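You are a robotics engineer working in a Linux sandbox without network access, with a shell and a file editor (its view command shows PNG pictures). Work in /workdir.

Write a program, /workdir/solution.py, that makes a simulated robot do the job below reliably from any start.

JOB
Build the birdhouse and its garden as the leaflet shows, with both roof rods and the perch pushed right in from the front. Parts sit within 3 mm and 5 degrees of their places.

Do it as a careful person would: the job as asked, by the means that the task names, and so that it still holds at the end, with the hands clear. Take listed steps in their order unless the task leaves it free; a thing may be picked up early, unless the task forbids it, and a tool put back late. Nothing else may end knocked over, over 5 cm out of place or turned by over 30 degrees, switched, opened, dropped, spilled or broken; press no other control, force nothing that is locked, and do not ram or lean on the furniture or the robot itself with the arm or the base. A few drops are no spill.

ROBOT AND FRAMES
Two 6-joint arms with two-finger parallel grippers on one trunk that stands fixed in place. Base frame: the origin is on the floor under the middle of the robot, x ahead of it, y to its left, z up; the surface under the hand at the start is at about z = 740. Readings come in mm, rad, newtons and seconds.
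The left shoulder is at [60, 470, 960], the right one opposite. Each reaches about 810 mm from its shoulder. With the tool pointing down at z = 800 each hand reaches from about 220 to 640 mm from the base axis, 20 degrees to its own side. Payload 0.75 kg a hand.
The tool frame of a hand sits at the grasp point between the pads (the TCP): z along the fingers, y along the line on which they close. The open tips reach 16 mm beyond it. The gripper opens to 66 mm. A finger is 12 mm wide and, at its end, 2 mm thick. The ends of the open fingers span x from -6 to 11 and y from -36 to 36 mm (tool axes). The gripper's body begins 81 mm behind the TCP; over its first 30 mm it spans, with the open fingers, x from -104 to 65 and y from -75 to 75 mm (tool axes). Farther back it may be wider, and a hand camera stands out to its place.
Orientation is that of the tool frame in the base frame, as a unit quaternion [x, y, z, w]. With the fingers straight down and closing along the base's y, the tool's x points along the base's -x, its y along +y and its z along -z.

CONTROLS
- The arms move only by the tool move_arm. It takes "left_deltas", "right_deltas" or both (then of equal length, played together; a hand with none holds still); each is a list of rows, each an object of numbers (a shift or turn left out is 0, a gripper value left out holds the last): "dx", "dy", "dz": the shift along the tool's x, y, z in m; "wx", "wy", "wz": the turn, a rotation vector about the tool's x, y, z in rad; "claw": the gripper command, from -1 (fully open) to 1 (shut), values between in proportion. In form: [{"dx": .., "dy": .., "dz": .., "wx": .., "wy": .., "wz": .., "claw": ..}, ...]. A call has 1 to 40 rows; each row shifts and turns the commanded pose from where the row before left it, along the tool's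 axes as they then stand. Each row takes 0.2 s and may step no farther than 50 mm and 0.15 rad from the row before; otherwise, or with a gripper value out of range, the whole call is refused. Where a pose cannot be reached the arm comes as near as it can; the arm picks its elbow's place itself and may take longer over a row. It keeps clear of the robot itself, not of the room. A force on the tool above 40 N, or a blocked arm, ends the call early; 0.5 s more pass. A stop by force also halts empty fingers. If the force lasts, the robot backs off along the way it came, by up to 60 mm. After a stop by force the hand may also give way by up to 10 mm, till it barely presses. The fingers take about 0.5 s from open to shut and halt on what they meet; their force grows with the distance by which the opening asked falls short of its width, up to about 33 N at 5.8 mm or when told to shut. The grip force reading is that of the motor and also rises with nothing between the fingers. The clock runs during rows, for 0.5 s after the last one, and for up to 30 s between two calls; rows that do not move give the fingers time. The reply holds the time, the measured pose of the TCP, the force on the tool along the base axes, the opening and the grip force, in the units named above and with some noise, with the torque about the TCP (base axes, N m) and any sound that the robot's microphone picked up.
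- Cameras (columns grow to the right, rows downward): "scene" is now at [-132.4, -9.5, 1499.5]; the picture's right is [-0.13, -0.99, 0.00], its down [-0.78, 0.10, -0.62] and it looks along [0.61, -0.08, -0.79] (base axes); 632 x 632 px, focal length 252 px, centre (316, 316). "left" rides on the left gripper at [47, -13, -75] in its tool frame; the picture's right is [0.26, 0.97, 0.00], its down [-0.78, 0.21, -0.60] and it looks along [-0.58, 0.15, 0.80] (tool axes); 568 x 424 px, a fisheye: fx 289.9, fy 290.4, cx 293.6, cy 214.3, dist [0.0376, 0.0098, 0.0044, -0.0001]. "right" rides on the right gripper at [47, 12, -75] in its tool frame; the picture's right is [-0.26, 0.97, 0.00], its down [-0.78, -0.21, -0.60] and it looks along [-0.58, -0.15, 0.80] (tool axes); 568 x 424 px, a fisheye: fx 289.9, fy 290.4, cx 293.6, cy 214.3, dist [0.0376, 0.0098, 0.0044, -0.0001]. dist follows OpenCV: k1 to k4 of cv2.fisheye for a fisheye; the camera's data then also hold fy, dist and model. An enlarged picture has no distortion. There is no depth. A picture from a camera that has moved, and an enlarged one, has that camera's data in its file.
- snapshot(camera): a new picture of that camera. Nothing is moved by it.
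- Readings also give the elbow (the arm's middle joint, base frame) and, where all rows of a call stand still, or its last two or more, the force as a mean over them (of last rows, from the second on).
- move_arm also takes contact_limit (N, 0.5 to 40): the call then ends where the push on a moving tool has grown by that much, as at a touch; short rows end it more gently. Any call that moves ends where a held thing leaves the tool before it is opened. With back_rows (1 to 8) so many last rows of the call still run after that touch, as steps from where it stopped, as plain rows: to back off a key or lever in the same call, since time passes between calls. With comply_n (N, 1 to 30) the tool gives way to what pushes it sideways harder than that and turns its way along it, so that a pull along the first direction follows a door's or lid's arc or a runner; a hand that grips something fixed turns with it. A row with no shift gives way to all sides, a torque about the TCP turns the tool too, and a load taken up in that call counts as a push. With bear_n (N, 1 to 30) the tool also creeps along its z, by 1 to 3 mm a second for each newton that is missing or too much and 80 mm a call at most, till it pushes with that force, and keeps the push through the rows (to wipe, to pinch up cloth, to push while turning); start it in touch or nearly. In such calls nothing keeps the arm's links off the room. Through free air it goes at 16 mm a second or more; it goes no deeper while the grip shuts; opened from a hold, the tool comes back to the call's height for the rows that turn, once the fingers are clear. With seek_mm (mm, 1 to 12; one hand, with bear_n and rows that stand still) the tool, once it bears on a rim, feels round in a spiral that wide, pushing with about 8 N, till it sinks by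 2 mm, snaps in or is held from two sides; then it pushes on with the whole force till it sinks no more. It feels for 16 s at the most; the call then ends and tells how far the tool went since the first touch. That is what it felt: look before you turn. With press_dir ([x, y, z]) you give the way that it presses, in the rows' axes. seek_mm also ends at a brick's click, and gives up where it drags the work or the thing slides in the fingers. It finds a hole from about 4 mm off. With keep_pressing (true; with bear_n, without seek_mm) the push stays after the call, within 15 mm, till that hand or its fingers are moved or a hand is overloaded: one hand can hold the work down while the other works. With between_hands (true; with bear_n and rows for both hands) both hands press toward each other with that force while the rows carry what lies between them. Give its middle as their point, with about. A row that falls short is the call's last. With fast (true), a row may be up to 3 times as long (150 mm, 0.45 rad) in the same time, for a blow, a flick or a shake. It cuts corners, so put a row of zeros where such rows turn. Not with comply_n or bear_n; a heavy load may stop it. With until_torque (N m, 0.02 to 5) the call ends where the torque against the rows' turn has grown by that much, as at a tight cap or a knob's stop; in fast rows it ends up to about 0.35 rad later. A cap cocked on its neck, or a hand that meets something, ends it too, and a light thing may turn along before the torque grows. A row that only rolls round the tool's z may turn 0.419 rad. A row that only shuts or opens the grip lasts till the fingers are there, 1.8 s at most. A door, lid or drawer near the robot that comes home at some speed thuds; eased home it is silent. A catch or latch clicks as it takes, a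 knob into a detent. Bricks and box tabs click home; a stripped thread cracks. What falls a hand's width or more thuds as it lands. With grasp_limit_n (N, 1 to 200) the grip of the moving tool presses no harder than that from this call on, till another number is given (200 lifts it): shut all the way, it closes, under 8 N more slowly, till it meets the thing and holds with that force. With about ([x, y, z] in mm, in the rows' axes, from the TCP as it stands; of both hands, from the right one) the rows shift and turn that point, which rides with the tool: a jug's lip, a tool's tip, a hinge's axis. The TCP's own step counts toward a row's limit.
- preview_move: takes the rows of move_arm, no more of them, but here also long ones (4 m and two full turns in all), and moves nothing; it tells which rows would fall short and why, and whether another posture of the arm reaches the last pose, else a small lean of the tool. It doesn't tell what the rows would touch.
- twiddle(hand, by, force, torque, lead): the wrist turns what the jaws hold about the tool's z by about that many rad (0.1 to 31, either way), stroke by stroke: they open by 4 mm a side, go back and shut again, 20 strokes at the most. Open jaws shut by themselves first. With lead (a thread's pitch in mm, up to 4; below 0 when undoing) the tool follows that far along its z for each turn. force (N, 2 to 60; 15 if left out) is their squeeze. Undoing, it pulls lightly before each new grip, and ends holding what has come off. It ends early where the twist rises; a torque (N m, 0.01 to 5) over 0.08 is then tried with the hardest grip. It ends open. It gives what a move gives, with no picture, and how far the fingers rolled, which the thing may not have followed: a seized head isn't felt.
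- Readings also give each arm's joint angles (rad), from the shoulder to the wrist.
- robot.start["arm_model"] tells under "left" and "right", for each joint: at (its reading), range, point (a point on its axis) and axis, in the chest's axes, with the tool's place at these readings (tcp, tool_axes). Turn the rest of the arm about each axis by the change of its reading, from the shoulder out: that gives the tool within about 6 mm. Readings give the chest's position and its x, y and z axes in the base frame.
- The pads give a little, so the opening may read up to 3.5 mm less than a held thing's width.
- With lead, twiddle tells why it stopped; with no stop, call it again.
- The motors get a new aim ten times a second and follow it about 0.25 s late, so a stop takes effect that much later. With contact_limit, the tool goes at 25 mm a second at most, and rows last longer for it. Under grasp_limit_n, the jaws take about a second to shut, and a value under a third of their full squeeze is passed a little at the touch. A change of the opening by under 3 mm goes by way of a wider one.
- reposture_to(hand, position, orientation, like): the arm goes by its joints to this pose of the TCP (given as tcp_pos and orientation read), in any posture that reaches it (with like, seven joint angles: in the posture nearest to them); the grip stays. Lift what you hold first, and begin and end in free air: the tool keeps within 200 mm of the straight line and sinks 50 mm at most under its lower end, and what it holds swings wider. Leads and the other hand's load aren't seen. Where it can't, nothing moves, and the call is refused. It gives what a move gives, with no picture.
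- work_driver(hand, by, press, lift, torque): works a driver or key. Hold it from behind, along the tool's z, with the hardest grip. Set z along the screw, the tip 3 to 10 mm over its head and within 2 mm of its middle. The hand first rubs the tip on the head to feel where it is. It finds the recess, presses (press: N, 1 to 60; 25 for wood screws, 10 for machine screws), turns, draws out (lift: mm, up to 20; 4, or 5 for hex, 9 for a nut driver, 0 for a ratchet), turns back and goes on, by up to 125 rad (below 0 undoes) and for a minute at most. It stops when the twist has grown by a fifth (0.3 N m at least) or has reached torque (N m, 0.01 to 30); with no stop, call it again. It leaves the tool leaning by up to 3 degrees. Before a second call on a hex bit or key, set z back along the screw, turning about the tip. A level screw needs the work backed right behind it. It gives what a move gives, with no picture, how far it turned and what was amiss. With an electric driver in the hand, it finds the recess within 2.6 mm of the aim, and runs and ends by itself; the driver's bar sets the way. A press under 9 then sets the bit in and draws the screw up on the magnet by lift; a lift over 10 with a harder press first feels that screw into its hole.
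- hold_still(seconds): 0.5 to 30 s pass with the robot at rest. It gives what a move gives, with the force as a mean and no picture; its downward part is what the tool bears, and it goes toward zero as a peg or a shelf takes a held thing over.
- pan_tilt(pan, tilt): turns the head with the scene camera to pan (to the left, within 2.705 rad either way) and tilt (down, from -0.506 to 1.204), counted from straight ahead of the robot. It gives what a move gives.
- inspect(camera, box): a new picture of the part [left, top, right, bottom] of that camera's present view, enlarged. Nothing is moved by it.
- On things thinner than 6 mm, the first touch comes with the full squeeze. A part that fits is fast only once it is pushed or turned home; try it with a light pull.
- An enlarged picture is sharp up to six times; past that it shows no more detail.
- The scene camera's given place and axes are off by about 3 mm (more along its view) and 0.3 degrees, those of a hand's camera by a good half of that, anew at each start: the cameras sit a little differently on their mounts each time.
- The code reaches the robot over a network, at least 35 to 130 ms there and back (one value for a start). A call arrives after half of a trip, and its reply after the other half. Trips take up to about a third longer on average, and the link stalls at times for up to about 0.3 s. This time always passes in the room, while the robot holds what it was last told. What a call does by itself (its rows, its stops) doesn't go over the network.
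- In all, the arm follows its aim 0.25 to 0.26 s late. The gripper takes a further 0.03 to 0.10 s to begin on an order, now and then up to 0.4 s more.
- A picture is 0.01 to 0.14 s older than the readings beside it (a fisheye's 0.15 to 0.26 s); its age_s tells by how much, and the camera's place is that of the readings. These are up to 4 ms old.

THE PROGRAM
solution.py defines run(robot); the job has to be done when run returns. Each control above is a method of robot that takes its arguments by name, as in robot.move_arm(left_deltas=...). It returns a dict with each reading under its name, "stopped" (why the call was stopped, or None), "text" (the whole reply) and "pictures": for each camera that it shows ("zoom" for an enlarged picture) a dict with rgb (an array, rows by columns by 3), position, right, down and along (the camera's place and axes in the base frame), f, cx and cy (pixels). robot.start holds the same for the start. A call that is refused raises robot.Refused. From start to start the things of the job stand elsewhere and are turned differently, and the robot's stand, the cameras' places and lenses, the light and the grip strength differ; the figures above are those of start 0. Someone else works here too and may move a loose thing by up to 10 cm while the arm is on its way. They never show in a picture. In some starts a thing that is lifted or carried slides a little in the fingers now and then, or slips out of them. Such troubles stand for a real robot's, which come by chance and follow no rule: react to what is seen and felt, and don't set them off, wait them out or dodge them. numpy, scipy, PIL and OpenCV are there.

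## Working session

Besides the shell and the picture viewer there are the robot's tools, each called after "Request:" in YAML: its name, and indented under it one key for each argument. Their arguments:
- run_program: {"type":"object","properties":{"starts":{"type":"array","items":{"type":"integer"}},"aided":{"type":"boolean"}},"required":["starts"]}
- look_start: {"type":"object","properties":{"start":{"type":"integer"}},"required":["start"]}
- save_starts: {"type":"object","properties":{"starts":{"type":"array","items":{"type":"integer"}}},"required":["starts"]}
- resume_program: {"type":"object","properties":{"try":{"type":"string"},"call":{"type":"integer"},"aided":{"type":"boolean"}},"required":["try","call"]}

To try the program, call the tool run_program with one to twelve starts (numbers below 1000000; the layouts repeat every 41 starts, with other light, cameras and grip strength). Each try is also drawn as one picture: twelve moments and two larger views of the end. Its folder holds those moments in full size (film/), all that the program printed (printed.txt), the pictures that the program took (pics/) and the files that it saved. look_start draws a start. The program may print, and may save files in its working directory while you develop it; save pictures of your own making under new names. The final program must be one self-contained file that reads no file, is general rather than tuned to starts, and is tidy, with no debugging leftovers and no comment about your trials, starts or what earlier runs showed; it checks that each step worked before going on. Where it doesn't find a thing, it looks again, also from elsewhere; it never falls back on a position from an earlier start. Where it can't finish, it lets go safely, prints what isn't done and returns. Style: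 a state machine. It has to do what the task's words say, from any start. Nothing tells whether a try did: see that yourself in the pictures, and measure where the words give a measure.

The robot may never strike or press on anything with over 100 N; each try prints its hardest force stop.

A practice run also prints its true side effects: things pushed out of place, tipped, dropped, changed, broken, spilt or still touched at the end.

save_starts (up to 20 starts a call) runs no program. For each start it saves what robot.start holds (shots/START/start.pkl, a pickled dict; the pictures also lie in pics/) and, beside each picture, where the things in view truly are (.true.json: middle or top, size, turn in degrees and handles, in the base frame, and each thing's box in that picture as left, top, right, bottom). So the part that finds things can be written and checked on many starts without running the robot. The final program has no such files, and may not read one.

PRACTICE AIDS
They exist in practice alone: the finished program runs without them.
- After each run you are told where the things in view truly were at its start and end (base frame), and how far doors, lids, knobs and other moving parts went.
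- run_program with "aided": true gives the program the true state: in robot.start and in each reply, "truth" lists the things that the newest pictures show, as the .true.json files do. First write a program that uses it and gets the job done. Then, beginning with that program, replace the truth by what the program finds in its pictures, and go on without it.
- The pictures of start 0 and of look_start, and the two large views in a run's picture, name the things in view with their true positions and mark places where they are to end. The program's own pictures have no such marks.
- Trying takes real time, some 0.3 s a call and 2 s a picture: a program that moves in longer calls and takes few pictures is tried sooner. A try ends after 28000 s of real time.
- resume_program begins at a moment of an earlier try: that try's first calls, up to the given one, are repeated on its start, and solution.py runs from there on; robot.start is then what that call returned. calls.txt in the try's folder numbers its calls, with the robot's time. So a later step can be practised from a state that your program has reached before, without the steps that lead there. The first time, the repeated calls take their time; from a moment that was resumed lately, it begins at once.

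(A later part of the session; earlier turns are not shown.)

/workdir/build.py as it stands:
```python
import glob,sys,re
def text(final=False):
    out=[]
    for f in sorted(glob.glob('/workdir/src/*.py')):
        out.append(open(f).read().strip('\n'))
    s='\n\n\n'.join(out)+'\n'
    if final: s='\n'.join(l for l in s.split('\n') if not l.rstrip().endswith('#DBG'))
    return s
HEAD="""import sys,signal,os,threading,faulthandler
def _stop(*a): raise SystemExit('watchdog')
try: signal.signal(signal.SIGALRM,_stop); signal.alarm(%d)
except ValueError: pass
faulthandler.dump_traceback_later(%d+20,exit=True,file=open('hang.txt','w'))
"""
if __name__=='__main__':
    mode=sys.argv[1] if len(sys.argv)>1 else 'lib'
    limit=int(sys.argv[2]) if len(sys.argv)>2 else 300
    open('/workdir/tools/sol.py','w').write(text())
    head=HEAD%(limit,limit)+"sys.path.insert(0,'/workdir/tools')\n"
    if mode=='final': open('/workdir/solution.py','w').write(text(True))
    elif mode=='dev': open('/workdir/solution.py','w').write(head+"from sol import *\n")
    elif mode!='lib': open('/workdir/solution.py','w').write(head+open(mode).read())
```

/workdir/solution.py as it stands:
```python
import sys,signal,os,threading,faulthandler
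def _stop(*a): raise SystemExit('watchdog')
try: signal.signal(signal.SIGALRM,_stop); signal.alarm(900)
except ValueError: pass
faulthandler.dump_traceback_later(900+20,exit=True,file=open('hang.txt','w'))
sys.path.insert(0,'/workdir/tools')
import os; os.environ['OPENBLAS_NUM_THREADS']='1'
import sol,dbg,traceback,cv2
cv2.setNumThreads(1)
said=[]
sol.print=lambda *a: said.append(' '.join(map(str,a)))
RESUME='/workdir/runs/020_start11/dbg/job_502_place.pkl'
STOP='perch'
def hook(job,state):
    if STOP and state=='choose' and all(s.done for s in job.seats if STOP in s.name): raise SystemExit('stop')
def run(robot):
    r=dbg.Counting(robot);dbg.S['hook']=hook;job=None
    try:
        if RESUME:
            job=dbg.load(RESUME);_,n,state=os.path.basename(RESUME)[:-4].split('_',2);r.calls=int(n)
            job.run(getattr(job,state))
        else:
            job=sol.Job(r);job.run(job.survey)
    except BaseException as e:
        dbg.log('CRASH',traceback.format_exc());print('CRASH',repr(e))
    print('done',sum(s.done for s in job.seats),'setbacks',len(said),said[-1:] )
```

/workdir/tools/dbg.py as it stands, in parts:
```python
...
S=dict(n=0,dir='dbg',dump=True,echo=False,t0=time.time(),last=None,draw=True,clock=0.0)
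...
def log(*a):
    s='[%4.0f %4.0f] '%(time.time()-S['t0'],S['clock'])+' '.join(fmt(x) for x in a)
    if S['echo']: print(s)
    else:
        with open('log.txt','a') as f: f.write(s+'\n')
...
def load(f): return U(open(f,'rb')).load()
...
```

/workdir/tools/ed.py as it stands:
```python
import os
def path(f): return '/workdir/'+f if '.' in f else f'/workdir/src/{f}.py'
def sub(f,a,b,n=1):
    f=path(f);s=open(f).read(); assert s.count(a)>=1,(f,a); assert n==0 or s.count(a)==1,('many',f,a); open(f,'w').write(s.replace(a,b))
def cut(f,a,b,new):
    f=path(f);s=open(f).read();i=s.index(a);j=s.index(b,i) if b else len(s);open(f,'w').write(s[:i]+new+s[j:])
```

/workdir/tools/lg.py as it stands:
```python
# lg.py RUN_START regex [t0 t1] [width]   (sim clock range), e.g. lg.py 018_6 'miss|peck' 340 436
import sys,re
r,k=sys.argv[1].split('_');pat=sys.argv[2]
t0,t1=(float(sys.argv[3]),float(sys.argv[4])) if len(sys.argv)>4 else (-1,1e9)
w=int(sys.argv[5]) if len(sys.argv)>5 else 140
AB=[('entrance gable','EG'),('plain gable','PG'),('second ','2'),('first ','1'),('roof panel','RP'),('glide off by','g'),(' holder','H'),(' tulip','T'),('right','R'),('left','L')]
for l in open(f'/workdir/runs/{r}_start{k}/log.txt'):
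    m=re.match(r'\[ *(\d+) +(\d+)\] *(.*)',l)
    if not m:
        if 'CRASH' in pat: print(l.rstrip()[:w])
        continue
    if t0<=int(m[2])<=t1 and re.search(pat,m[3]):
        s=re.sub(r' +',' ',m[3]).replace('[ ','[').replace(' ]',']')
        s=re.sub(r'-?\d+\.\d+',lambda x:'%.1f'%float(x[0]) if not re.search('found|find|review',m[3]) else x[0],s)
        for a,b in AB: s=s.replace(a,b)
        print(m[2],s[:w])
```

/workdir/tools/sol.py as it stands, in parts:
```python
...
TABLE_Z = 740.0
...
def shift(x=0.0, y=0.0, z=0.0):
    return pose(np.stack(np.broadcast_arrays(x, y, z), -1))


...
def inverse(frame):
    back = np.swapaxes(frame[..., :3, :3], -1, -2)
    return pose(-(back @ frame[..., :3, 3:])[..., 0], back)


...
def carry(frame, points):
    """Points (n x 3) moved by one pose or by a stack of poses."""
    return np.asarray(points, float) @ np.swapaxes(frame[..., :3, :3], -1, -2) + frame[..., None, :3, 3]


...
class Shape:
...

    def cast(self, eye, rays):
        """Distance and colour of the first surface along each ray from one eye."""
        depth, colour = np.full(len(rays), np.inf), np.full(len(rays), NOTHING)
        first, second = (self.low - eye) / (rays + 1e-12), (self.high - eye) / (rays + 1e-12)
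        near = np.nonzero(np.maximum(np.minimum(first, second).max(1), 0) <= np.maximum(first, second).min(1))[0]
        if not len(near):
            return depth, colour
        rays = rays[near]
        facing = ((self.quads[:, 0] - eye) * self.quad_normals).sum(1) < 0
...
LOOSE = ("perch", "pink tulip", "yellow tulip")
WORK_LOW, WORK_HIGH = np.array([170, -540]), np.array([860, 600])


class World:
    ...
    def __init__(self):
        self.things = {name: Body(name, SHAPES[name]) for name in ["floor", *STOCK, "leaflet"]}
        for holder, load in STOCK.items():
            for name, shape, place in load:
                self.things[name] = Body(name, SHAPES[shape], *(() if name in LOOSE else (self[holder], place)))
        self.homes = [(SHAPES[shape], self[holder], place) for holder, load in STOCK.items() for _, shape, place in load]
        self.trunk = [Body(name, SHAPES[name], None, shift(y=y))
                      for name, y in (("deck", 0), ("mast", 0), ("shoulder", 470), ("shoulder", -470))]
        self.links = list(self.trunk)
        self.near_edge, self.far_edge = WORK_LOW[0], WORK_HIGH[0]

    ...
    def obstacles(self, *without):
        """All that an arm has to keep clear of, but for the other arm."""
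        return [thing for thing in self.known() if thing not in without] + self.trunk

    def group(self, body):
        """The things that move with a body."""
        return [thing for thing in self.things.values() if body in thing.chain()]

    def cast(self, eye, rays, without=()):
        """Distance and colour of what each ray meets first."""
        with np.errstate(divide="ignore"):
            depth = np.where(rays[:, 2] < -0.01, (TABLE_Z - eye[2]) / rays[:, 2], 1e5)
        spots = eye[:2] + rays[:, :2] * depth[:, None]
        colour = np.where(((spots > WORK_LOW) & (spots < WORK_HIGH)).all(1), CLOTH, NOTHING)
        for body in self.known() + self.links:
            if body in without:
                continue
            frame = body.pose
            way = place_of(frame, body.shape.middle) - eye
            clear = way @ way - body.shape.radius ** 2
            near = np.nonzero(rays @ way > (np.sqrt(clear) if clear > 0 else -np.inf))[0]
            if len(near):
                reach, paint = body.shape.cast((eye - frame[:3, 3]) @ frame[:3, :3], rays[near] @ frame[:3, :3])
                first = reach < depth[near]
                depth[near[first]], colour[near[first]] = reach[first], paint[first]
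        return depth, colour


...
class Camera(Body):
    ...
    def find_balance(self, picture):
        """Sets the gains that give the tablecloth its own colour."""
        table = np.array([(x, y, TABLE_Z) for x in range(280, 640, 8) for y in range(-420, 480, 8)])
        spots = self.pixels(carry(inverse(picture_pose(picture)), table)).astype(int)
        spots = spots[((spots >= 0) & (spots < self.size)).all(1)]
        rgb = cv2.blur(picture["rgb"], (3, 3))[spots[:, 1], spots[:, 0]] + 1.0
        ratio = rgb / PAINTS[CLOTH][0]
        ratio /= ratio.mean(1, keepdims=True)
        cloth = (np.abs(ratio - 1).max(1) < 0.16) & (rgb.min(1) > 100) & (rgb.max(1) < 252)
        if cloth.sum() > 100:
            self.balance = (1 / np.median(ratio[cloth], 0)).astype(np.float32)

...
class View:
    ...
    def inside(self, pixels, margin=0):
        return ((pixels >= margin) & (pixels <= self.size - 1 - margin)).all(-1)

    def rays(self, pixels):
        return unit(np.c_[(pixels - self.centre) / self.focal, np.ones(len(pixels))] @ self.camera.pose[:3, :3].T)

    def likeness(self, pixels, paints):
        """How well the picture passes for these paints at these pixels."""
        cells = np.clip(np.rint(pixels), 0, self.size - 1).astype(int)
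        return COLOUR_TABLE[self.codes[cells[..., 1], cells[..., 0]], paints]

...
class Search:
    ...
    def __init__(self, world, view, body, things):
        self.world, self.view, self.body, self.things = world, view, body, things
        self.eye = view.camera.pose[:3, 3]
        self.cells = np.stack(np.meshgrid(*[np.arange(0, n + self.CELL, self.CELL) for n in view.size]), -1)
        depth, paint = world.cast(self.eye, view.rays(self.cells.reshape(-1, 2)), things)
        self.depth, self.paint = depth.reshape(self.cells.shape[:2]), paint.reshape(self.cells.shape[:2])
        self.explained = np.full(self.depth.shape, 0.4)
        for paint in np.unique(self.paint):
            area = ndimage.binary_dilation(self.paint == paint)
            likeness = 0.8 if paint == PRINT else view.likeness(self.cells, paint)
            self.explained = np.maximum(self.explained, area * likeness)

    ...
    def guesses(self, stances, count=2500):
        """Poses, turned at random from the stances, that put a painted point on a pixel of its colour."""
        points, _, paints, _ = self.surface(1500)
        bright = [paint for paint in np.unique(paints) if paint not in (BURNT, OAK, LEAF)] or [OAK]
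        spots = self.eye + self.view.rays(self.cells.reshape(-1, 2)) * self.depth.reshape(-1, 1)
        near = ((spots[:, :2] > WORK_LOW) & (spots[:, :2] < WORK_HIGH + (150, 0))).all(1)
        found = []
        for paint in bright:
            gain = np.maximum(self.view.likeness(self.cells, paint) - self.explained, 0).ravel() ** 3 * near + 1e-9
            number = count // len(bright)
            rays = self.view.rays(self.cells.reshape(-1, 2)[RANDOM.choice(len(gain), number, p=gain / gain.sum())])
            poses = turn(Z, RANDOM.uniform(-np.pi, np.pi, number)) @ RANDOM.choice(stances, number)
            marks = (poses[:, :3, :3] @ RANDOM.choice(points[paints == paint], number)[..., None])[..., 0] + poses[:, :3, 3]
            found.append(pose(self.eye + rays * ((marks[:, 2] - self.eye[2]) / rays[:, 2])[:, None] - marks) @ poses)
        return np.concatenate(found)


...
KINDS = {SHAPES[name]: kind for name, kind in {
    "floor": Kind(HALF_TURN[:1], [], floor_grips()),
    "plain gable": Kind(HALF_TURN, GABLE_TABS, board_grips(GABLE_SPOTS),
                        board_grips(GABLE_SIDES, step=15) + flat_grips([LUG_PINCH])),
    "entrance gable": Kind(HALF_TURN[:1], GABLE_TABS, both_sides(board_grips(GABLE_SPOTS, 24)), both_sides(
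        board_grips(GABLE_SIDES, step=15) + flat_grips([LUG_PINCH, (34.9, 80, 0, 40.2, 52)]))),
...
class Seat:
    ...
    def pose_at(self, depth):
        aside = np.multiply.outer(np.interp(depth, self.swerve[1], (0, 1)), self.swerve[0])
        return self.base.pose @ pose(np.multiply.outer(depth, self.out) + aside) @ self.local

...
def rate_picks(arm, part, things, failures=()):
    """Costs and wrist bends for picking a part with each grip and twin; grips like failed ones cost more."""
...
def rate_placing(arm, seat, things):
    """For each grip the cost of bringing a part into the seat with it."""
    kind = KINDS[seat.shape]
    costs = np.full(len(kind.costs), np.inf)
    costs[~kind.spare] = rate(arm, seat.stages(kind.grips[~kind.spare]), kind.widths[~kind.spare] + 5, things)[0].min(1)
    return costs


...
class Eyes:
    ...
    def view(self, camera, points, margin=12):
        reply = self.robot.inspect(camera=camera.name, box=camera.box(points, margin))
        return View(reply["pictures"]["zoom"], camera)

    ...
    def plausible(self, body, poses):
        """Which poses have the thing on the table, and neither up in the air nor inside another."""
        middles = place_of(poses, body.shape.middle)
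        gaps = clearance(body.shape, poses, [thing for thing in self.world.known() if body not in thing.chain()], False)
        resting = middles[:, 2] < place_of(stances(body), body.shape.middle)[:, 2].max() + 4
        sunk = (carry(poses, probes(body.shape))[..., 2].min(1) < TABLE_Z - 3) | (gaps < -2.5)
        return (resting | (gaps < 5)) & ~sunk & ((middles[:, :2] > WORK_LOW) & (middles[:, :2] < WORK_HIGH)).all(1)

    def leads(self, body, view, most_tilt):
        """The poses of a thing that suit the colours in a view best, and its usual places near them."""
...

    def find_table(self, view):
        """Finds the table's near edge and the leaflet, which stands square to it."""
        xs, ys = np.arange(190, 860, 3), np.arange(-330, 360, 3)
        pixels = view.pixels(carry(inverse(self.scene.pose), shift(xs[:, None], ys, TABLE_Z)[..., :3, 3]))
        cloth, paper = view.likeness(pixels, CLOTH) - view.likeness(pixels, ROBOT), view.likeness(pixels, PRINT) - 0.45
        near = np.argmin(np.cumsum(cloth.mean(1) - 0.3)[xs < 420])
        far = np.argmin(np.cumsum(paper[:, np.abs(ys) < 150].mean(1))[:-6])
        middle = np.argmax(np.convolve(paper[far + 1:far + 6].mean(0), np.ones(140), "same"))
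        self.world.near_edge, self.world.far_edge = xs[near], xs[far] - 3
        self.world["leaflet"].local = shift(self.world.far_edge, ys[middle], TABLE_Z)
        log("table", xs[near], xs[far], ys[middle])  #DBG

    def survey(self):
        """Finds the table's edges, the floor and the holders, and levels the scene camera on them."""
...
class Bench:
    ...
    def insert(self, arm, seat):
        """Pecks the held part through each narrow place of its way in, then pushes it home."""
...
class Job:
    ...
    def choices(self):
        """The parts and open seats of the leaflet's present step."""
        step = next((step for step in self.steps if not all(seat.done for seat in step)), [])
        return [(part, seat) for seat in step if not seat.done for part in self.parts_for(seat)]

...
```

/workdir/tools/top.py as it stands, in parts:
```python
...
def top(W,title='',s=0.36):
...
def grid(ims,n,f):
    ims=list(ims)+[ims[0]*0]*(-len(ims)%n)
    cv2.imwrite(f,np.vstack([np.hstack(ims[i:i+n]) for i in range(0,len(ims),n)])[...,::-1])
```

View /workdir/v/a.png

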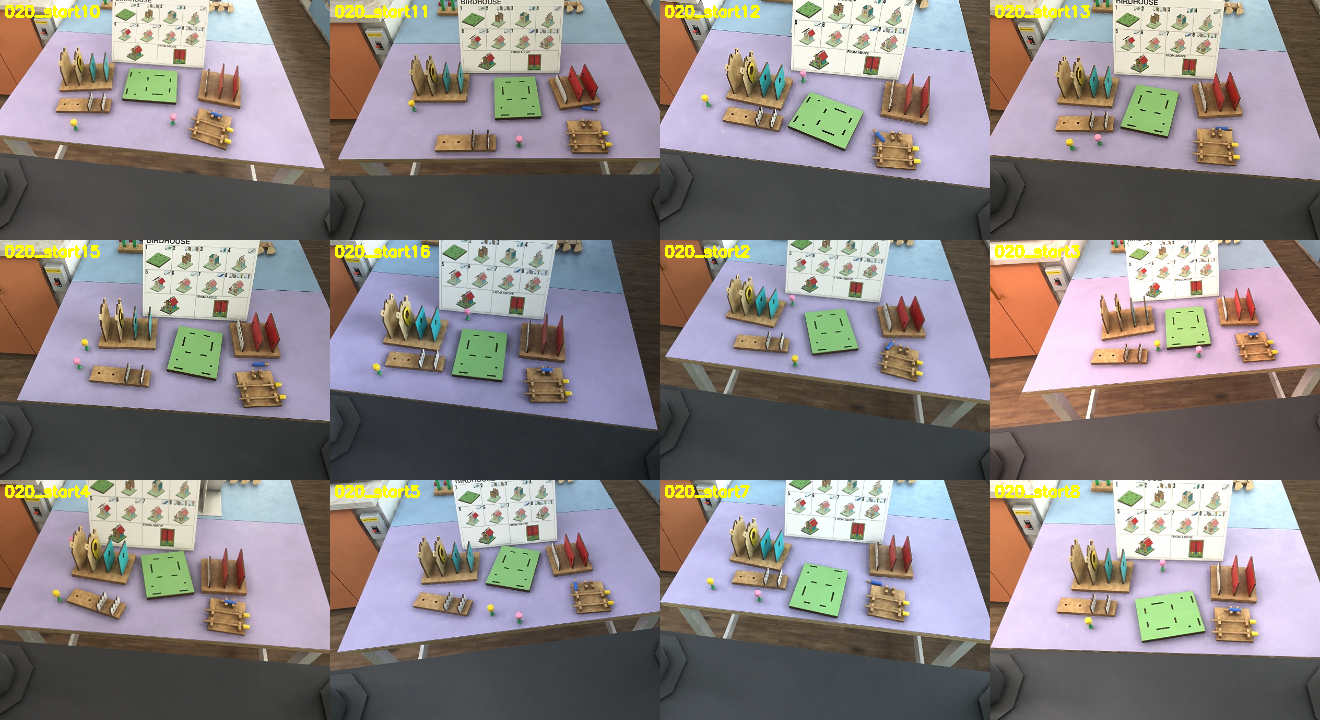

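```bash
cd /workdir && cat > /tmp/e2.py <<'EOF'
import sys;sys.path.insert(0,'/workdir/tools')
from ed import *
sub('c_world','''WORK_LOW, WORK_HIGH = np.array([170, -540]), np.array([860, 600])
''','')
sub('c_world','self.near_edge, self.far_edge = WORK_LOW[0], WORK_HIGH[0]','self.near_edge, self.far_edge, self.right_edge, self.left_edge = 190, 760, -700, 700')
sub('c_world','''    def cast(self, eye''','''    def over_table(self, points, margin=0):
        """Which points lie over the table, by a margin; it reaches a little beyond the leaflet at the far edge."""
        x, y = points[..., 0], points[..., 1]
        return np.minimum.reduce([x - self.near_edge, self.far_edge + 180 - x, y - self.right_edge, self.left_edge - y]) > margin

    def cast(self, eye''')
sub('c_world','''        spots = eye[:2] + rays[:, :2] * depth[:, None]
        colour = np.where(((spots > WORK_LOW) & (spots < WORK_HIGH)).all(1), CLOTH, NOTHING)
''','''        colour = np.where(self.over_table(eye + rays * depth[:, None]), CLOTH, NOTHING)
''')
sub('d_vision','likeness = 0.8 if paint == PRINT else','likeness = 0.8 if paint in (PRINT, NOTHING) else')
sub('d_vision','''        spots = self.eye + self.view.rays(self.cells.reshape(-1, 2)) * self.depth.reshape(-1, 1)
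        near = ((spots[:, :2] > WORK_LOW) & (spots[:, :2] < WORK_HIGH + (150, 0))).all(1)
''','''        near = (self.paint != NOTHING).ravel()
''')
sub('g_eyes','((middles[:, :2] > WORK_LOW) & (middles[:, :2] < WORK_HIGH)).all(1)','self.world.over_table(middles)')
cut('g_eyes','    def find_table','        log("table"','''    def find_table(self, view):
        """Finds the table's edges and the leaflet, which stands square to them."""
        world, xs, ys = self.world, np.arange(190, 860, 3), np.arange(-750, 750, 3)
        pixels = view.pixels(carry(inverse(self.scene.pose), shift(xs[:, None], ys, TABLE_Z)[..., :3, 3]))
        cloth, paper = view.likeness(pixels, CLOTH) - view.likeness(pixels, ROBOT), view.likeness(pixels, PRINT) - 0.45
        near = np.argmin(np.cumsum(cloth[:, np.abs(ys) < 350].mean(1) - 0.3)[xs < 420])
        far = max(np.argmin(np.cumsum(paper[:, np.abs(ys) < 150].mean(1))[:-6]), near + 80)
        middle = np.argmax(np.convolve(paper[far + 1:far + 6].mean(0) - (np.abs(ys) > 360), np.ones(140), "same"))
        covered = np.cumsum(np.where(view.inside(pixels), cloth, 0.2)[near:far].mean(0) - 0.15)
        world.near_edge, world.far_edge = xs[near], xs[far] - 3
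        world.right_edge, world.left_edge = min(ys[np.argmin(covered)], -400), max(ys[np.argmax(covered)], 400)
        world["leaflet"].local = shift(world.far_edge, ys[middle], TABLE_Z)
''')
sub('g_eyes','log("table", xs[near], xs[far], ys[middle])','log("table", xs[near], xs[far], ys[middle], world.right_edge, world.left_edge)')
EOF
python3 /tmp/e2.py; grep -n WORK_ src/*.py; python3 build.py; cat > /tmp/ft.py <<'EOF'
import sys,glob;sys.path.insert(0,'/workdir/tools')
import dbg,sol,cv2,numpy as np
dbg.S.update(echo=True,dump=False,dir='/tmp/dbg')
for d in sorted(glob.glob('runs/020_start*')):
    e,b,v=dbg.load(sorted(glob.glob(d+'/dbg/find_001_*'))[0])
    print(d,e.scene.balance,end=' ');e.find_table(v)
EOF
python3 /tmp/ft.py
```

```text
runs/020_start10 [0.95 1.   1.05] [   1    0] table 277 691 96 -486 663
runs/020_start11 [0.96 1.   1.04] [   1    0] table 277 685 -6 -750 564
runs/020_start12 [0.98 1.   1.02] [   1    0] table 235 649 0 -750 615
runs/020_start13 [0.95 1.   1.06] [   1    0] table 235 646 27 -750 606
runs/020_start15 [0.98 1.   1.02] [   1    0] table 229 643 -57 -750 513
runs/020_start16 [1.04 1.01 0.95] [   1    0] table 226 640 90 -750 666
runs/020_start2 [1.02 1.   0.98] [   1    0] table 328 739 39 -750 609
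runs/020_start3 [0.89 1.04 1.08] [   1    0] table 325 736 -21 -630 516
runs/020_start4 [0.95 1.   1.05] [   1    0] table 277 688 132 -750 612
runs/020_start5 [1.02 1.01 0.97] [   1    0] table 277 688 0 -750 567
runs/020_start7 [1.03 1.   0.97] [   1    0] table 325 733 36 -750 621
runs/020_start8 [0.97 1.   1.03] [   1    0] table 229 640 0 -750 570
```

```bash
cd /workdir && cat > /tmp/e2.py <<'EOF'
import sys;sys.path.insert(0,'/workdir/tools')
from ed import *
sub('g_eyes','''        covered = np.cumsum(np.where(view.inside(pixels), cloth, 0.2)[near:far].mean(0) - 0.15)
''','''        shown = view.inside(pixels[near:far])
        covered = np.cumsum((cloth[near:far] * shown).sum(0) / (shown.sum(0) + 1) - 0.15)
''')
sub('d_vision','.max(1) < 0.16)','.max(1) < 0.2)')
EOF
python3 /tmp/e2.py; python3 build.py; python3 /tmp/ft.py | awk '{print $1,$(NF-2),$(NF-1),$NF}' | tr '\n' ';'; cat > /tmp/ft2.py <<'EOF'
import sys,glob;sys.path.insert(0,'/workdir/tools')
import dbg,sol,cv2,numpy as np
dbg.S.update(echo=True,dump=False,dir='/tmp/dbg')
for d in ['runs/020_start3']:
    e,b,v=dbg.load(sorted(glob.glob(d+'/dbg/find_001_*'))[0])
    e.find_table(v)
    for n in sol.BASES+list(sol.LOOSE): e.world[n].local=np.eye(4);e.leads(e.world[n],v,0);e.world[n].local=None
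EOF
python3 /tmp/ft2.py | cut -c1-150; cat exp/p2.py; python3 tools/lg.py 020_8 'plan|site|SETB' 0 2000 130 | head -32
```

```text
runs/020_start10 96 -486 663;runs/020_start11 -6 -576 564;runs/020_start12 0 -534 615;runs/020_start13 27 -531 606;runs/020_start15 -57 -603 513;runs/020_start16 90 -474 666;runs/020_start2 39 -537 609;runs/020_start3 -21 -630 516;runs/020_start4 132 -537 612;runs/020_start5 0 -579 567;runs/020_start7 36 -531 621;runs/020_start8 0 -573 570;[   1    0] table 325 736 -21 -630 516
[   1    0] find floor [(15350, 0.94, [554.0, -58.0, 758.0], -91), (15298, 0.93, [554.0, -59.0, 758.0], -91), (15289, 0.93, [554.0, -57.0, 758.0], -90
[   2    0] find wall holder [(8702, 0.84, [601.0, 187.0, 740.0], 6), (8598, 0.85, [604.0, 187.0, 740.0], 6), (8521, 0.84, [601.0, 187.0, 740.0], 7)]
[   3    0] find roof holder [(8057, 0.84, [621.0, -291.0, 740.0], -3), (8031, 0.84, [621.0, -290.0, 740.0], -3), (6014, 0.66, [611.0, 210.0, 740.0], 
[   3    0] find rod rest [(7145, 0.89, [427.0, -312.0, 740.0], 0), (6753, 0.87, [600.0, 171.0, 740.0], 178), (6590, 0.86, [599.0, 209.0, 740.0], 175)
[   4    0] find garden holder [(6114, 0.94, [568.0, 179.0, 740.0], 6), (6091, 0.93, [594.0, 182.0, 740.0], 2), (6086, 0.93, [591.0, 182.0, 740.0], 3)
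[   4    0] find perch [(258, 0.53, [484.0, -306.0, 747.0], 5), (255, 0.53, [483.0, -305.0, 747.0], 7), (216, 0.43, [484.0, -349.0, 747.0], 174)]
[   5    0] find pink tulip [(238, 0.55, [406.0, -94.0, 748.0], 38), (198, 0.49, [852.0, 192.0, 748.0], -147), (178, 0.46, [814.0, 183.0, 763.0], 171)
[   5    0] find yellow tulip [(228, 0.5, [447.0, 61.0, 748.0], 53), (217, 0.51, [447.0, 60.0, 748.0], -161), (214, 0.46, [447.0, 60.0, 748.0], -115)]
import sys
k=sys.argv[1]
exec(open('exp/p1.py').read())
part,seat=j.choices()[0];arms=j.arms
print(part.name,seat.name)
placing = {arm: rate_placing(arm, seat, W.obstacles(part)) for arm in arms}
kind=KINDS[part.shape]
def gt(g): return '(%d,%d t%d%s)'%(*place_of(g,PAD)[[0,2]].round(),round(np.arctan2(-g[0,2],-g[2,2])/DEG),'+' if g[1,1]>0 else '-')
for a in arms:
    print(a.side,'placing',' '.join(gt(kind.grips[i,0])+'%.1f'%placing[a][i] for (i,) in best_few(placing[a],14)))
    c,f=rate_picks(a,part,W.obstacles())
    print(a.side,'picks',np.isfinite(c).sum(),' '.join(gt(kind.grips[i])+'%.1f'%c[i] for i in best_few(np.where(kind.spare[:,None],c,np.inf),8)+best_few(c,6)))
old=sol.plan_meeting
def pm(g,h,gr,o,t):
    r=old(g,h,gr,o,t);print(gt(h),gt(gr),'%.1f'%r[0],end='; ');return r
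sol.plan_meeting=pm
plan_relay(W,arms,part,seat,[])
grid([top(W)],1,'v/a.png')
71 site [347.5 38.] -17.4 score 8.4 now [14.3] [0. 0. 0. 0.5 0.3 0.5 1.1 0. 0. 2.8 0.7 4.8 1.2 0.1]
71 plan floor -> 2 L cost 0.0 pad [-70. 25. 0.] z [-0. 0. -1.] xz 0.0 flip 1
105 plan PG -> back gable L cost 0.0 pad [0. 0. 115.] z [0.0 0. -1.] xz -0.0 flip 1
142 plan EG -> front gable L cost 0.0 pad [0. 0. 115.] z [0.1 -0. -1.0] xz 0.1 flip 1
182 plan 2wall -> L wall L cost 0.0 pad [0. 0. 81.] z [-0. 0. -1.] xz -0.0 flip 1
228 plan 1wall -> R wall L cost 0.3 pad [0. 0. 81.] z [0.1 -0. -1.0] xz 0.1 flip 1
276 plan ridge -> ridge R cost 0.3 pad [0. 0. 29.] z [0.4 -0.0 -0.9] xz -0.4 flip 1
321 plan 1RP -> L RP R cost 0.5 pad [-62. 0. 0.] z [0.8 -0.0 -0.6] xz -0.8 flip 1
361 plan 2RP -> R RP R cost 1.1 pad [-62. 0. 0.] z [0.8 -0.0 -0.6] xz -0.8 flip 1
399 plan 1rod -> L rod R cost 0.0 pad [1. -10. 3.] z [-0.2 0.7 -0.7] xz -0.7 flip 1
452 plan 2rod -> R rod R cost 0.0 pad [-0. -10. 3.] z [0. 0.7 -0.7] xz -0.7 flip 1
498 site [371. 58.2] -121.0 score 3.1 now [11.1] [4. 0.7 0.8 0.9 0.1]
498 plan perch -> perch R cost 6.4 pad [0. 9. 4.] z [0. -0.2 -1.0] xz -0.2 flip 1
522 plan perch -> perch L cost 5.7 pad [0. -32. -4.] z [0. 0.2 1.0] xz 0.2 flip 1
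576 plan 1fence -> L fence L cost 1.2 pad [23. 0. 24.] z [-0.4 0.0 -0.9] xz -0.4 flip 1
622 plan pinkT -> pinkT R cost 1.8 pad [-0. -0. 37.] z [0.5 0.6 -0.7] xz -0.7 flip 1
662 site [350.9 38.9] 88.8 score 3.0 now [16.9] [0.7 0.1]
662 plan 2fence -> R fence L cost 11.5 pad [0. 0. 23.] z [-0.1 0.0 -1.0] xz -0.1 flip 1
688 plan 2fence -> R fence R cost 11.5 pad [23. 0. 8.] z [-0.9 0.0 0.5] xz 0.9 flip 1
727 plan 2fence -> R fence L cost 7.7 pad [-23. 0. 8.] z [-0.1 0.1 1.0] xz 0.1 flip 1
756 plan 2fence -> R fence R cost 4.2 pad [8. 0. 24.] z [0.1 0.9 0.5] xz 0.7 flip 1
802 site [370.9 18.9] -91.2 score 2.5 now [12.] [0.1]
802 SETBACK choose no hand can bring the yellowT to its place
802 SETBACK choose no hand can bring the yellowT to its place
802 SETBACK choose no hand can bring the yellowT to its place
802 SETBACK choose no hand can bring the yellowT to its place
802 SETBACK choose no hand can bring the yellowT to its place
802 SETBACK choose no hand can bring the yellowT to its place
802 SETBACK choose no hand can bring the yellowT to its place
802 SETBACK choose no hand can bring the yellowT to its place
802 SETBACK choose no hand can bring the yellowT to its place
802 SETBACK choose no hand can bring the yellowT to its place
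```

```bash
cd /workdir && cat tools/top.py | head -30; ls runs/020_start8/dbg | grep job_ | tail -22 | head -4; cat exp/p1.py
```

```text
from sol import *
COL={LAWN:(110,190,100),OAK:(190,150,100),BIRCH:(215,195,142),TEAL:(66,190,195),RED:(185,65,66),WHITE:(150,150,150),YELLOW:(230,200,40),BLUE:(61,115,207),PINK:(245,120,192),LEAF:(58,150,84),BURNT:(95,69,53),PRINT:(200,200,200),ROBOT:(40,40,40)}
def top(W,title='',s=0.36):
    im=np.full((int(700*s),int(1100*s),3),255,np.uint8)
    def px(p): return np.round(np.c_[(600-p[:,1])*s,(850-p[:,0])*s]*8).astype(np.int32)
    for sg in (1,-1):
        for r in (560,): cv2.circle(im,tuple(px(np.array([[60,470*sg]]))[0]),int(r*s*8),(220,220,255),1,cv2.LINE_AA,3)
    for x in (W.near_edge,): cv2.line(im,*map(tuple,px(np.array([[x,600],[x,-500]]))),(0,0,0),1,cv2.LINE_AA,3)
    for t in sorted(W.known(),key=lambda t:t.middle[2]):
        for so in sorted(t.shape.solids,key=lambda so:so.levels[1]):
            p=np.vstack(next(so.rings()));cv2.fillConvexPoly(im,cv2.convexHull(px(carry(t.pose,p))),COL[so.face],cv2.LINE_AA,3)
    f=W['floor']
    if f.known: cv2.line(im,*map(tuple,px(carry(f.pose,[(-70,-95,0),(70,-95,0)]))),(0,0,0),2,cv2.LINE_AA,3)
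    cv2.putText(im,str(title),(3,14),0,0.45,(0,0,0),1);cv2.rectangle(im,(0,0),im.shape[1::-1],(0,0,0));return im
def grid(ims,n,f):
    ims=list(ims)+[ims[0]*0]*(-len(ims)%n)
    cv2.imwrite(f,np.vstack([np.hstack(ims[i:i+n]) for i in range(0,len(ims),n)])[...,::-1])
job_553_check.pkl
job_556_choose.pkl
job_557_arrange.pkl
job_557_choose.pkl
# offline dry run of the planner: parts and arms are teleported
import os; os.environ['OPENBLAS_NUM_THREADS']='1'
import sys,time; sys.path.insert(0,'tools')
from truth import *
from top import *
import dbg,sol
V=os.environ.get('V')
dbg.S.update(echo=True,dump=False,dir='/tmp/dbg')
if not V: sol.log=lambda *a: print('  !route',end='') if 'route' in a[0] and a[1]>3 else None
sol.note=lambda *a: None
def go(arm,j): arm.joints=j;arm.place_links()
class Dry(Bench):
    def travel(s,arm,j):
        if np.abs(j-arm.joints).max()>0.02:
            if V=='2': print('   travel',arm.side,arm.joints,j,arm.hand.pose[:3,3].round(),arm.tool(j)[:3,3].round(),arm.gap)
            route(s.world,arm,j);go(arm,j)
    def drag(s,p):
        p.arm.gap=p.opening
        s.travel(p.arm,p.arm.solve(p.part.pose@p.grip@shift(z=-STANDOFF),p.flip))
        s.floor.local=p.seat[-1];go(p.arm,p.arm.solve(p.part.pose@p.grip@shift(z=-STANDOFF),p.flip))
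        print(' DRAG%s%d(%d,%d,%d)'%(p.arm.side[0],len(p.seat),*s.floor.pose[:2,3],heading(s.floor.pose)/DEG),end='')
        if V: print(dbg.plantext(p))
    def take(s,p):
        a=p.arm;a.gap=p.opening
        if V: print(dbg.plantext(p))
        else: print(' %s%s%.1f'%('>' if p.passes_on else ''.join(w[0] for w in p.seat.name.split()).upper(),a.side[0],p.cost),end='')
        s.travel(a,a.solve(p.part.pose@p.grip@shift(z=-STANDOFF),p.flip))
        go(a,a.solve(p.part.pose@p.grip,p.flip));p.part.parent,p.part.local=a.hand,inverse(p.grip);a.held=p.part;a.gap=p.width
    def insert(s,a,seat): a.glide(seat.pose_at(0)@inverse(a.held.local))
    def oversee(s,*a): pass
Arm.follow=lambda s,path,*a,**k: go(s,path[-1])
class DJ(Job):
    def recover(s): return None
    def finish(s): pass
Arm.grip=lambda s,g: setattr(s,'gap',g)
Eyes.review=lambda s: None
ims=[]
for k in map(int,sys.argv[1:]):
    t=time.time();W,L,A=world_of(k)
    j=DJ(L.robot);b=j.bench;b.__class__=Dry
    j.world=b.world=W;j.arms=b.arms=(L,A);b.floor=W['floor'];j.steps=leaflet_steps(b.floor);j.seats=sum(j.steps,[])
    for a in (L,A): go(a,np.array([0.45*a.sign,-0.45,1.95,0,1.45,0]))
    j.counts.update(surveys=1,calibrations=1)
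    print(k,'(%d,%d,%d):'%(*b.floor.pose[:2,3],heading(b.floor.pose)/DEG),end='');j.run(j.choose);print(' [%.0fs]'%(time.time()-t),flush=True)
```

```bash
cd /workdir && cat > /tmp/y.py <<'EOF'
import sys;sys.path.insert(0,'/workdir/tools')
from top import *
import dbg,sol
dbg.S.update(echo=True,dump=False,dir='/tmp/dbg')
j=dbg.load('runs/020_start8/dbg/job_557_choose.pkl');W=j.world;arms=j.arms
part,seat=j.choices()[0];print(part.name,part.middle,seat.pose_at(0)[:3,3],part.parent and part.parent.name)
kind=KINDS[part.shape]
for a in arms:
    print(a.side,'pick',rate_picks(a,part,W.obstacles())[0].min(1))
    print(a.side,'place',rate_placing(a,seat,W.obstacles(part)))
    print(a.side,'place no deck',rate_placing(a,seat,[t for t in W.obstacles(part) if t.name!='deck']))
    print(a.side,'place house',rate_placing(a,seat,W.group(W['floor'])))
grid([top(W,s=0.6)],1,'v/a.png')
EOF
python3 /tmp/y.py
```

```text
yellow tulip [314.17 257.11 765.77] [392.35 -33.59 758.  ] None
left pick [ inf  inf 4.3   inf 1.    inf 0.44 0.44 0.11 0.11 0.   0.   0.11 0.11  inf  inf]
left place [inf inf inf inf inf inf inf inf inf inf inf inf inf inf inf inf]
left place no deck [inf inf inf inf inf inf inf inf inf inf inf inf inf inf inf inf]
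left place house [inf inf inf inf inf inf inf inf inf inf inf inf inf inf inf inf]
right pick [inf inf inf inf inf inf inf inf inf inf inf inf inf inf inf inf]
right place [ inf  inf  inf  inf 2.24  inf 0.   0.2  0.   0.    inf  inf  inf  inf  inf  inf]
right place no deck [ inf  inf  inf  inf 2.24  inf 0.   0.2  0.   0.    inf  inf  inf  inf  inf  inf]
right place house [ inf  inf  inf  inf 2.24  inf 0.   0.2  0.   0.    inf  inf  inf  inf  inf  inf]
```

View /workdir/v/a.png

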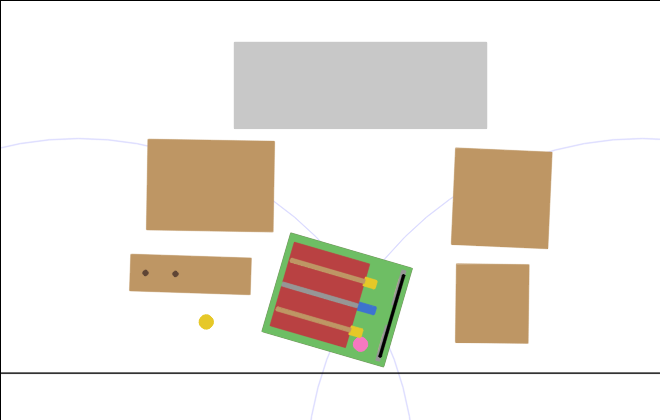

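```bash
cd /workdir && python3 tools/lg.py 020_8 'found.*tulip|find.*tulip|doubts' 0 2000 130 | head; for k in 2 4 5 7 10 11 12 13 15 16; do echo "$k: $(python3 tools/lg.py 020_$k 'site' | awk '{printf "%s:%s %s %s; ",$1,$3,$4,$5}') last $(python3 tools/lg.py 020_$k 'dragged' | tail -1 | cut -d' ' -f1,3-5) passes $(grep -c 'STATE pass_on' runs/020_start$k/log.txt)"; done
```

```text
9 find pinkT [(250, 0.53, [583.0, 27.0, 748.0], -158), (247, 0.51, [582.0, 27.0, 748.0], -65), (242, 0.47, [582.0, 27.0, 748.0], -39
9 found pinkT [582.82 27.29 766.34] -39.83 0.91
9 find yellowT [(249, 0.48, [400.0, 578.0, 748.0], -176), (249, 0.48, [401.0, 584.0, 748.0], -177), (248, 0.47, [401.0, 593.0, 748.0
9 find yellowT [(239, 0.49, [397.0, 592.0, 750.0], -20), (239, 0.5, [402.0, 583.0, 748.0], -1), (239, 0.5, [404.0, 588.0, 747.0], -8
71 find yellowT [(250, 0.48, [401.0, 580.0, 748.0], -176), (245, 0.47, [400.0, 579.0, 748.0], 3), (244, 0.47, [401.0, 584.0, 748.0], 
71 find yellowT [(249, 0.49, [402.0, 595.0, 749.0], 62), (244, 0.47, [401.0, 580.0, 748.0], 94), (241, 0.5, [401.0, 587.0, 752.0], 85
105 find yellowT [(213, 0.5, [314.0, 256.0, 748.0], 5), (207, 0.51, [312.0, 255.0, 748.0], -53), (177, 0.6, [451.0, 592.0, 748.0], -10
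105 found yellowT [314.17 257.11 765.77] 5.90 0.90
2: 72:[418.7 46.3] 2.1; 117:[438.7 66.3] -87.9; 288:[461.9 -49.7] -101.0; 565:[459.4 -43.8] -98.0;  last 325 [458.1 -44.1] -97.9 passes 1
4: 71:[401.5 70.4] -76.7;  last 105 [401.4 70.7] -77.5 passes 0
5: 68:[387.4 48.9] -79.5; 115:[387.4 48.9] -79.5; 155:[387.4 48.9] -79.5; 327:[395.8 44.8] -81.1;  last 196 [396.7 40.8] -82.5 passes 0
7: 79:[431.4 40.4] -6.7; 551:[472.2 80.0] -81.9; 589:[474.8 47.0] -89.4; 618:[481.9 81.3] -79.0; 641:[473.8 46.2] -89.6; 680:[461.8 58.2] -85.2;  last 675 [461.8 58.2] -85.2 passes 1
10: 80:[415.2 79.5] -74.3; 131:[415.2 79.5] -74.3; 571:[419.4 99.8] -90.3; 602:[421.3 101.6] -87.7;  last 597 [421.3 101.6] -87.7 passes 0
11: 68:[380.7 -48.2] -87.3; 120:[380.7 -48.2] -87.3; 276:[387.3 -52.4] -89.8; 330:[387.3 -52.4] -89.8; 655:[387.4 -52.3] -89.8;  last 158 [386.4 -53.9] -90.4 passes 2
12: 74:[355.7 59.8] -78.3; 555:[364.9 44.7] -86.9;  last 120 [364.9 44.4] -87.2 passes 1
13: 70:[365.4 60.4] -69.5; 546:[366.6 57.9] -69.2;  last 105 [365.4 60.3] -68.5 passes 1
15: 74:[342.7 -6.7] -99.2; 301:[344.3 -4.5] -99.7; 436:[344.6 -4.5] -99.7;  last 107 [344.0 -6.5] -100.1 passes 0
16: 74:[354. 73.1] -74.7; 586:[354.9 70.5] -74.4;  last 109 [353.6 72.3] -74.5 passes 1
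```

```bash
cd /workdir && grep -H "SAYS" runs/0{1[3-9],20}_*/log.txt | grep -v "reach" | sed 's/runs\///; s/\/log.txt:\[ *[0-9]*//' | cut -c1-170 | head -20; python3 tools/events.py 020 | cut -c1-420
```

```text
019_start0  507]   SAYS stops so far: 1
019_start0  507]   SAYS stopped in row 1 (right hand): the arm was blocked (hand on the robot's body); the commanded pose is now the measured one
019_start0  508]   SAYS stops so far: 1
019_start0  515]   SAYS stops so far: 1
019_start0  516]   SAYS stops so far: 1
019_start0  519]   SAYS stops so far: 1
019_start0  522]   SAYS stops so far: 1
019_start0  524]   SAYS stops so far: 1
019_start0  525]   SAYS stops so far: 1
019_start0  526]   SAYS stops so far: 1
019_start0  528]   SAYS stops so far: 1
019_start0  530]   SAYS stops so far: 1
019_start0  532]   SAYS stops so far: 1
019_start0  534]   SAYS stops so far: 1
019_start0  538]   SAYS stops so far: 1
019_start0  540]   SAYS stops so far: 1
019_start0  543]   SAYS stops so far: 1
019_start0  546]   SAYS stops so far: 1
019_start0  548]   SAYS stops so far: 1
019_start0  549]   SAYS stops so far: 1
020_10 2392s 26:gone(garden holder) 490:slid(second rod 9mm 1d) 658:pecks(perch)
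020_11 3138s 244:slid(entrance gable 7mm 2d) 270:pecks(entrance gable) 358:pass(first wall) 680:pass(perch) 741:!check the perch does not sit right 754:slid(perch 0mm 5d) 775:!check the perch does not sit right 853:pecks(perch)
020_12 2122s 280:gone(wall holder) 401:slid(second roof panel 6mm 5d) 539:!pick the perch is not seen where it should be 550:surp(perch 45) 550:!pick the perch has moved 577:pass(perch)
020_13 2413s 435:slid(second rod 7mm 3d) 571:pass(perch) 632:!check the perch does not sit right
020_15 2177s 202:slid(entrance gable 12mm 5d) 246:!place the second wall has slid in the fingers 269:lean 292:slid(entrance gable 0mm 4d) 520:slid(first rod 20mm 8d) 520:!place the first rod has slid in the fingers 625:slid(perch 1mm 4d) 691:gone(garden holder)
020_16 2361s 586:gone(perch) 616:pass(perch)
020_2 2166s 21:gone(garden holder) 304:says:reach the arm can't take that pose f 304:REPOSTURE 587:pass(perch)
020_3 492s 8:!survey the kit is not to be seen
020_4 2144s 435:pecks(first rod) 487:!place the first rod does not go in 530:pecks(first rod) 580:!place the first rod does not go in 585:gone(floor) 600:!place the first rod is not seen where it should be 600:gone(floor) 600:!place the first rod is not seen where it should be 600:gone(floor) 600:!place the first rod is not seen where it should be 600:gone(floor) 600:!place the first rod is not seen where it should b
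020_5 2215s 230:slid(plain gable 8mm 2d) 625:surp(perch 8)
020_7 2436s 26:gone(garden holder) 380:slid(first roof panel 6mm 1d) 564:says:reach the arm can't take that pose f 564:REPOSTURE 578:says:stopped in row 22 (left hand): the held thing left the  578:!arrange the left arm was stopped: stopped in row 22 (left hand): th 589:gone(floor) 706:pass(perch) 911:pecks(second fence)
020_8 1975s 522:pass(perch) 688:pass(second fence) 802:!choose no hand can bring the yellow tulip to its place
```

```bash
cd /workdir && python3 tools/lg.py 020_2 '' 285 312 260 | grep -v "fit \|learn" | head -14; python3 tools/lg.py 020_7 '' 551 592 260 | grep -v "learn" | cut -c1-260 | head -34
```

```text
288 g [-0.4 -0.2 0.2] [2.2 -3.2 -0.9] 12.1
288 STATE check call 232
288 miss R wall [0.1 0.3 0.2] [0.3 -0.0 0.1 0.0 0.1 0.2] pad [-30.2 48.1 9.8]
288 DONE R wall
288 STATE choose call 235
288 STATE arrange call 236
288 site [461.9 -49.7] -101.0 score 7.8 now [12.3] [0.7 1.7 1.1 1. 0.4 1.3 0.7 1.6 0.4 0.8]
288 plan floor -> 6 R cost 1.2 pad [48. -101. 2.] z [-0.0 0.5 -0.9] xz -0.5 flip -1
304 SAYS R hand out of reach, approached as far as the arm can: row 16 (row 16: the arm can't take that pose from this posture; short by 22.0 mm and 0.1 rad)
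304 REPOSTURE [0.7 0.3 1.6 -0.9 0.0 0.4] [0.9 0.6 1.6 -2.5 -0.7 1.9]
304 surprise [0.5 1.3 -2.1]
310 g [-0.7 -0.9 -0.5] [-1.4 -1.9 -2.8] 13.4
310 surprise [0.3 1.5 -0.8]
311 g [-0.0 -0.2 0.5] [1.5 1.3 -0.9] 13.4
551 g [-0.8 0.6 -1.4] [2.4 8.2 0.1] 19.9
551 STATE check call 412
551 fit 127 0.8s 1rod 171/74% floor 147/73% PG 87/96% EG 320/97% 2wall 63/98% ridge 227/95% 1RP 389/93% 2RP 57/81% 2rod 27/89% | moved 1rod 1.1mm 0.4d (0.4s), ridge 0.5mm 0.5d (1.6s), 2rod 0.6mm 0.1d (1.6s)
551 miss L rod [-0.7 0.3 0.3] [-0.0 0.7 -0.5 0.3 -0.1 -0.1] pad [-32.4 33.6 -110.1]
551 DONE L rod
551 STATE choose call 415
551 STATE arrange call 416
551 site [472.2 80.0] -81.9 score 3.5 now [11.4] [4. 0.7 1.3 0.1 0.1]
551 plan floor -> 3 L cost 7.3 pad [-48. -101. 3.] z [0.7 -0.1 -0.7] xz -0.7 flip -1
564 SAYS L hand out of reach, approached as far as the arm can: row 14 (row 14: the arm can't take that pose from this posture; short by 34.0 mm and 0.1 rad)
564 REPOSTURE [-0.8 0.4 1.6 -1.8 0.0 1.6] [-1.3 0.9 1.3 -2.2 -0.9 1.3]
564 fit 128 0.3s floor 198/87% PG 54/96% EG 60/95% 2wall 29/96% ridge 146/96% 1RP 132/99% 2RP 4/100% 1rod 109/92% 2rod 27/88% | moved L hand 1.0mm 0.3d (1.1s)
564 surprise [0.7 0.0 -0.8]
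570 g [-0.0 0.2 0.9] [-2.7 8.2 0.2] 13.6
571 g [-2.2 -1.6 0.3] [-2.2 4.9 0.1] 13.6
572 gripped floor 8.2 [1.1 1.5 0.1]
578 SAYS stopped in row 22 (L hand): the held thing L the tool; the commanded pose is now the measured one
578 SETBACK arrange the L arm was stopped: stopped in row 22 (L hand): the held thing L the tool; the commanded pose is now the measured one
578 STATE recover call 427
582 g [-0.9 -1.2 -2.3] [1.3 -2.2 -4.3] 4.0
589 STATE choose call 431
589 review doubts floor 213.00 0.05 0.38
589 find floor [(7097, 0.85, [456.0, 47.0, 758.0], -28), (680, 0.39, [208.0, 562.0, 758.0], 165), (674, 0.36, [204.0, 556.0, 758.0], 167)]
589 fit 129 0.4s floor 341/78% PG 49/97% EG 152/95% 2wall 29/96% ridge 155/93% 1RP 134/94% 2RP 16/97% 1rod 98/88% 2rod 36/93% | moved 
589 fit 130 0.6s floor 311/60% PG 97/1% EG 50/6% 1wall 40/20% ridge 159/32% 1RP 29/0% 2RP 152/16% 1rod 32/11% 2rod 112/27% | moved 2rod 1.2mm 0.5d (0.8s)
589 found floor [454.79 47.02 749.] -29.39 0.89
589 STATE arrange call 433
589 site [474.8 47.0] -89.4 score 3.0 now [11.0] [4. 0.7 1.3 0.1 0.1]
589 plan floor -> 1 L cost 8.7 pad [-48. -101. 3.] z [0.6 -0.3 -0.7] xz -0.7 flip -1
```

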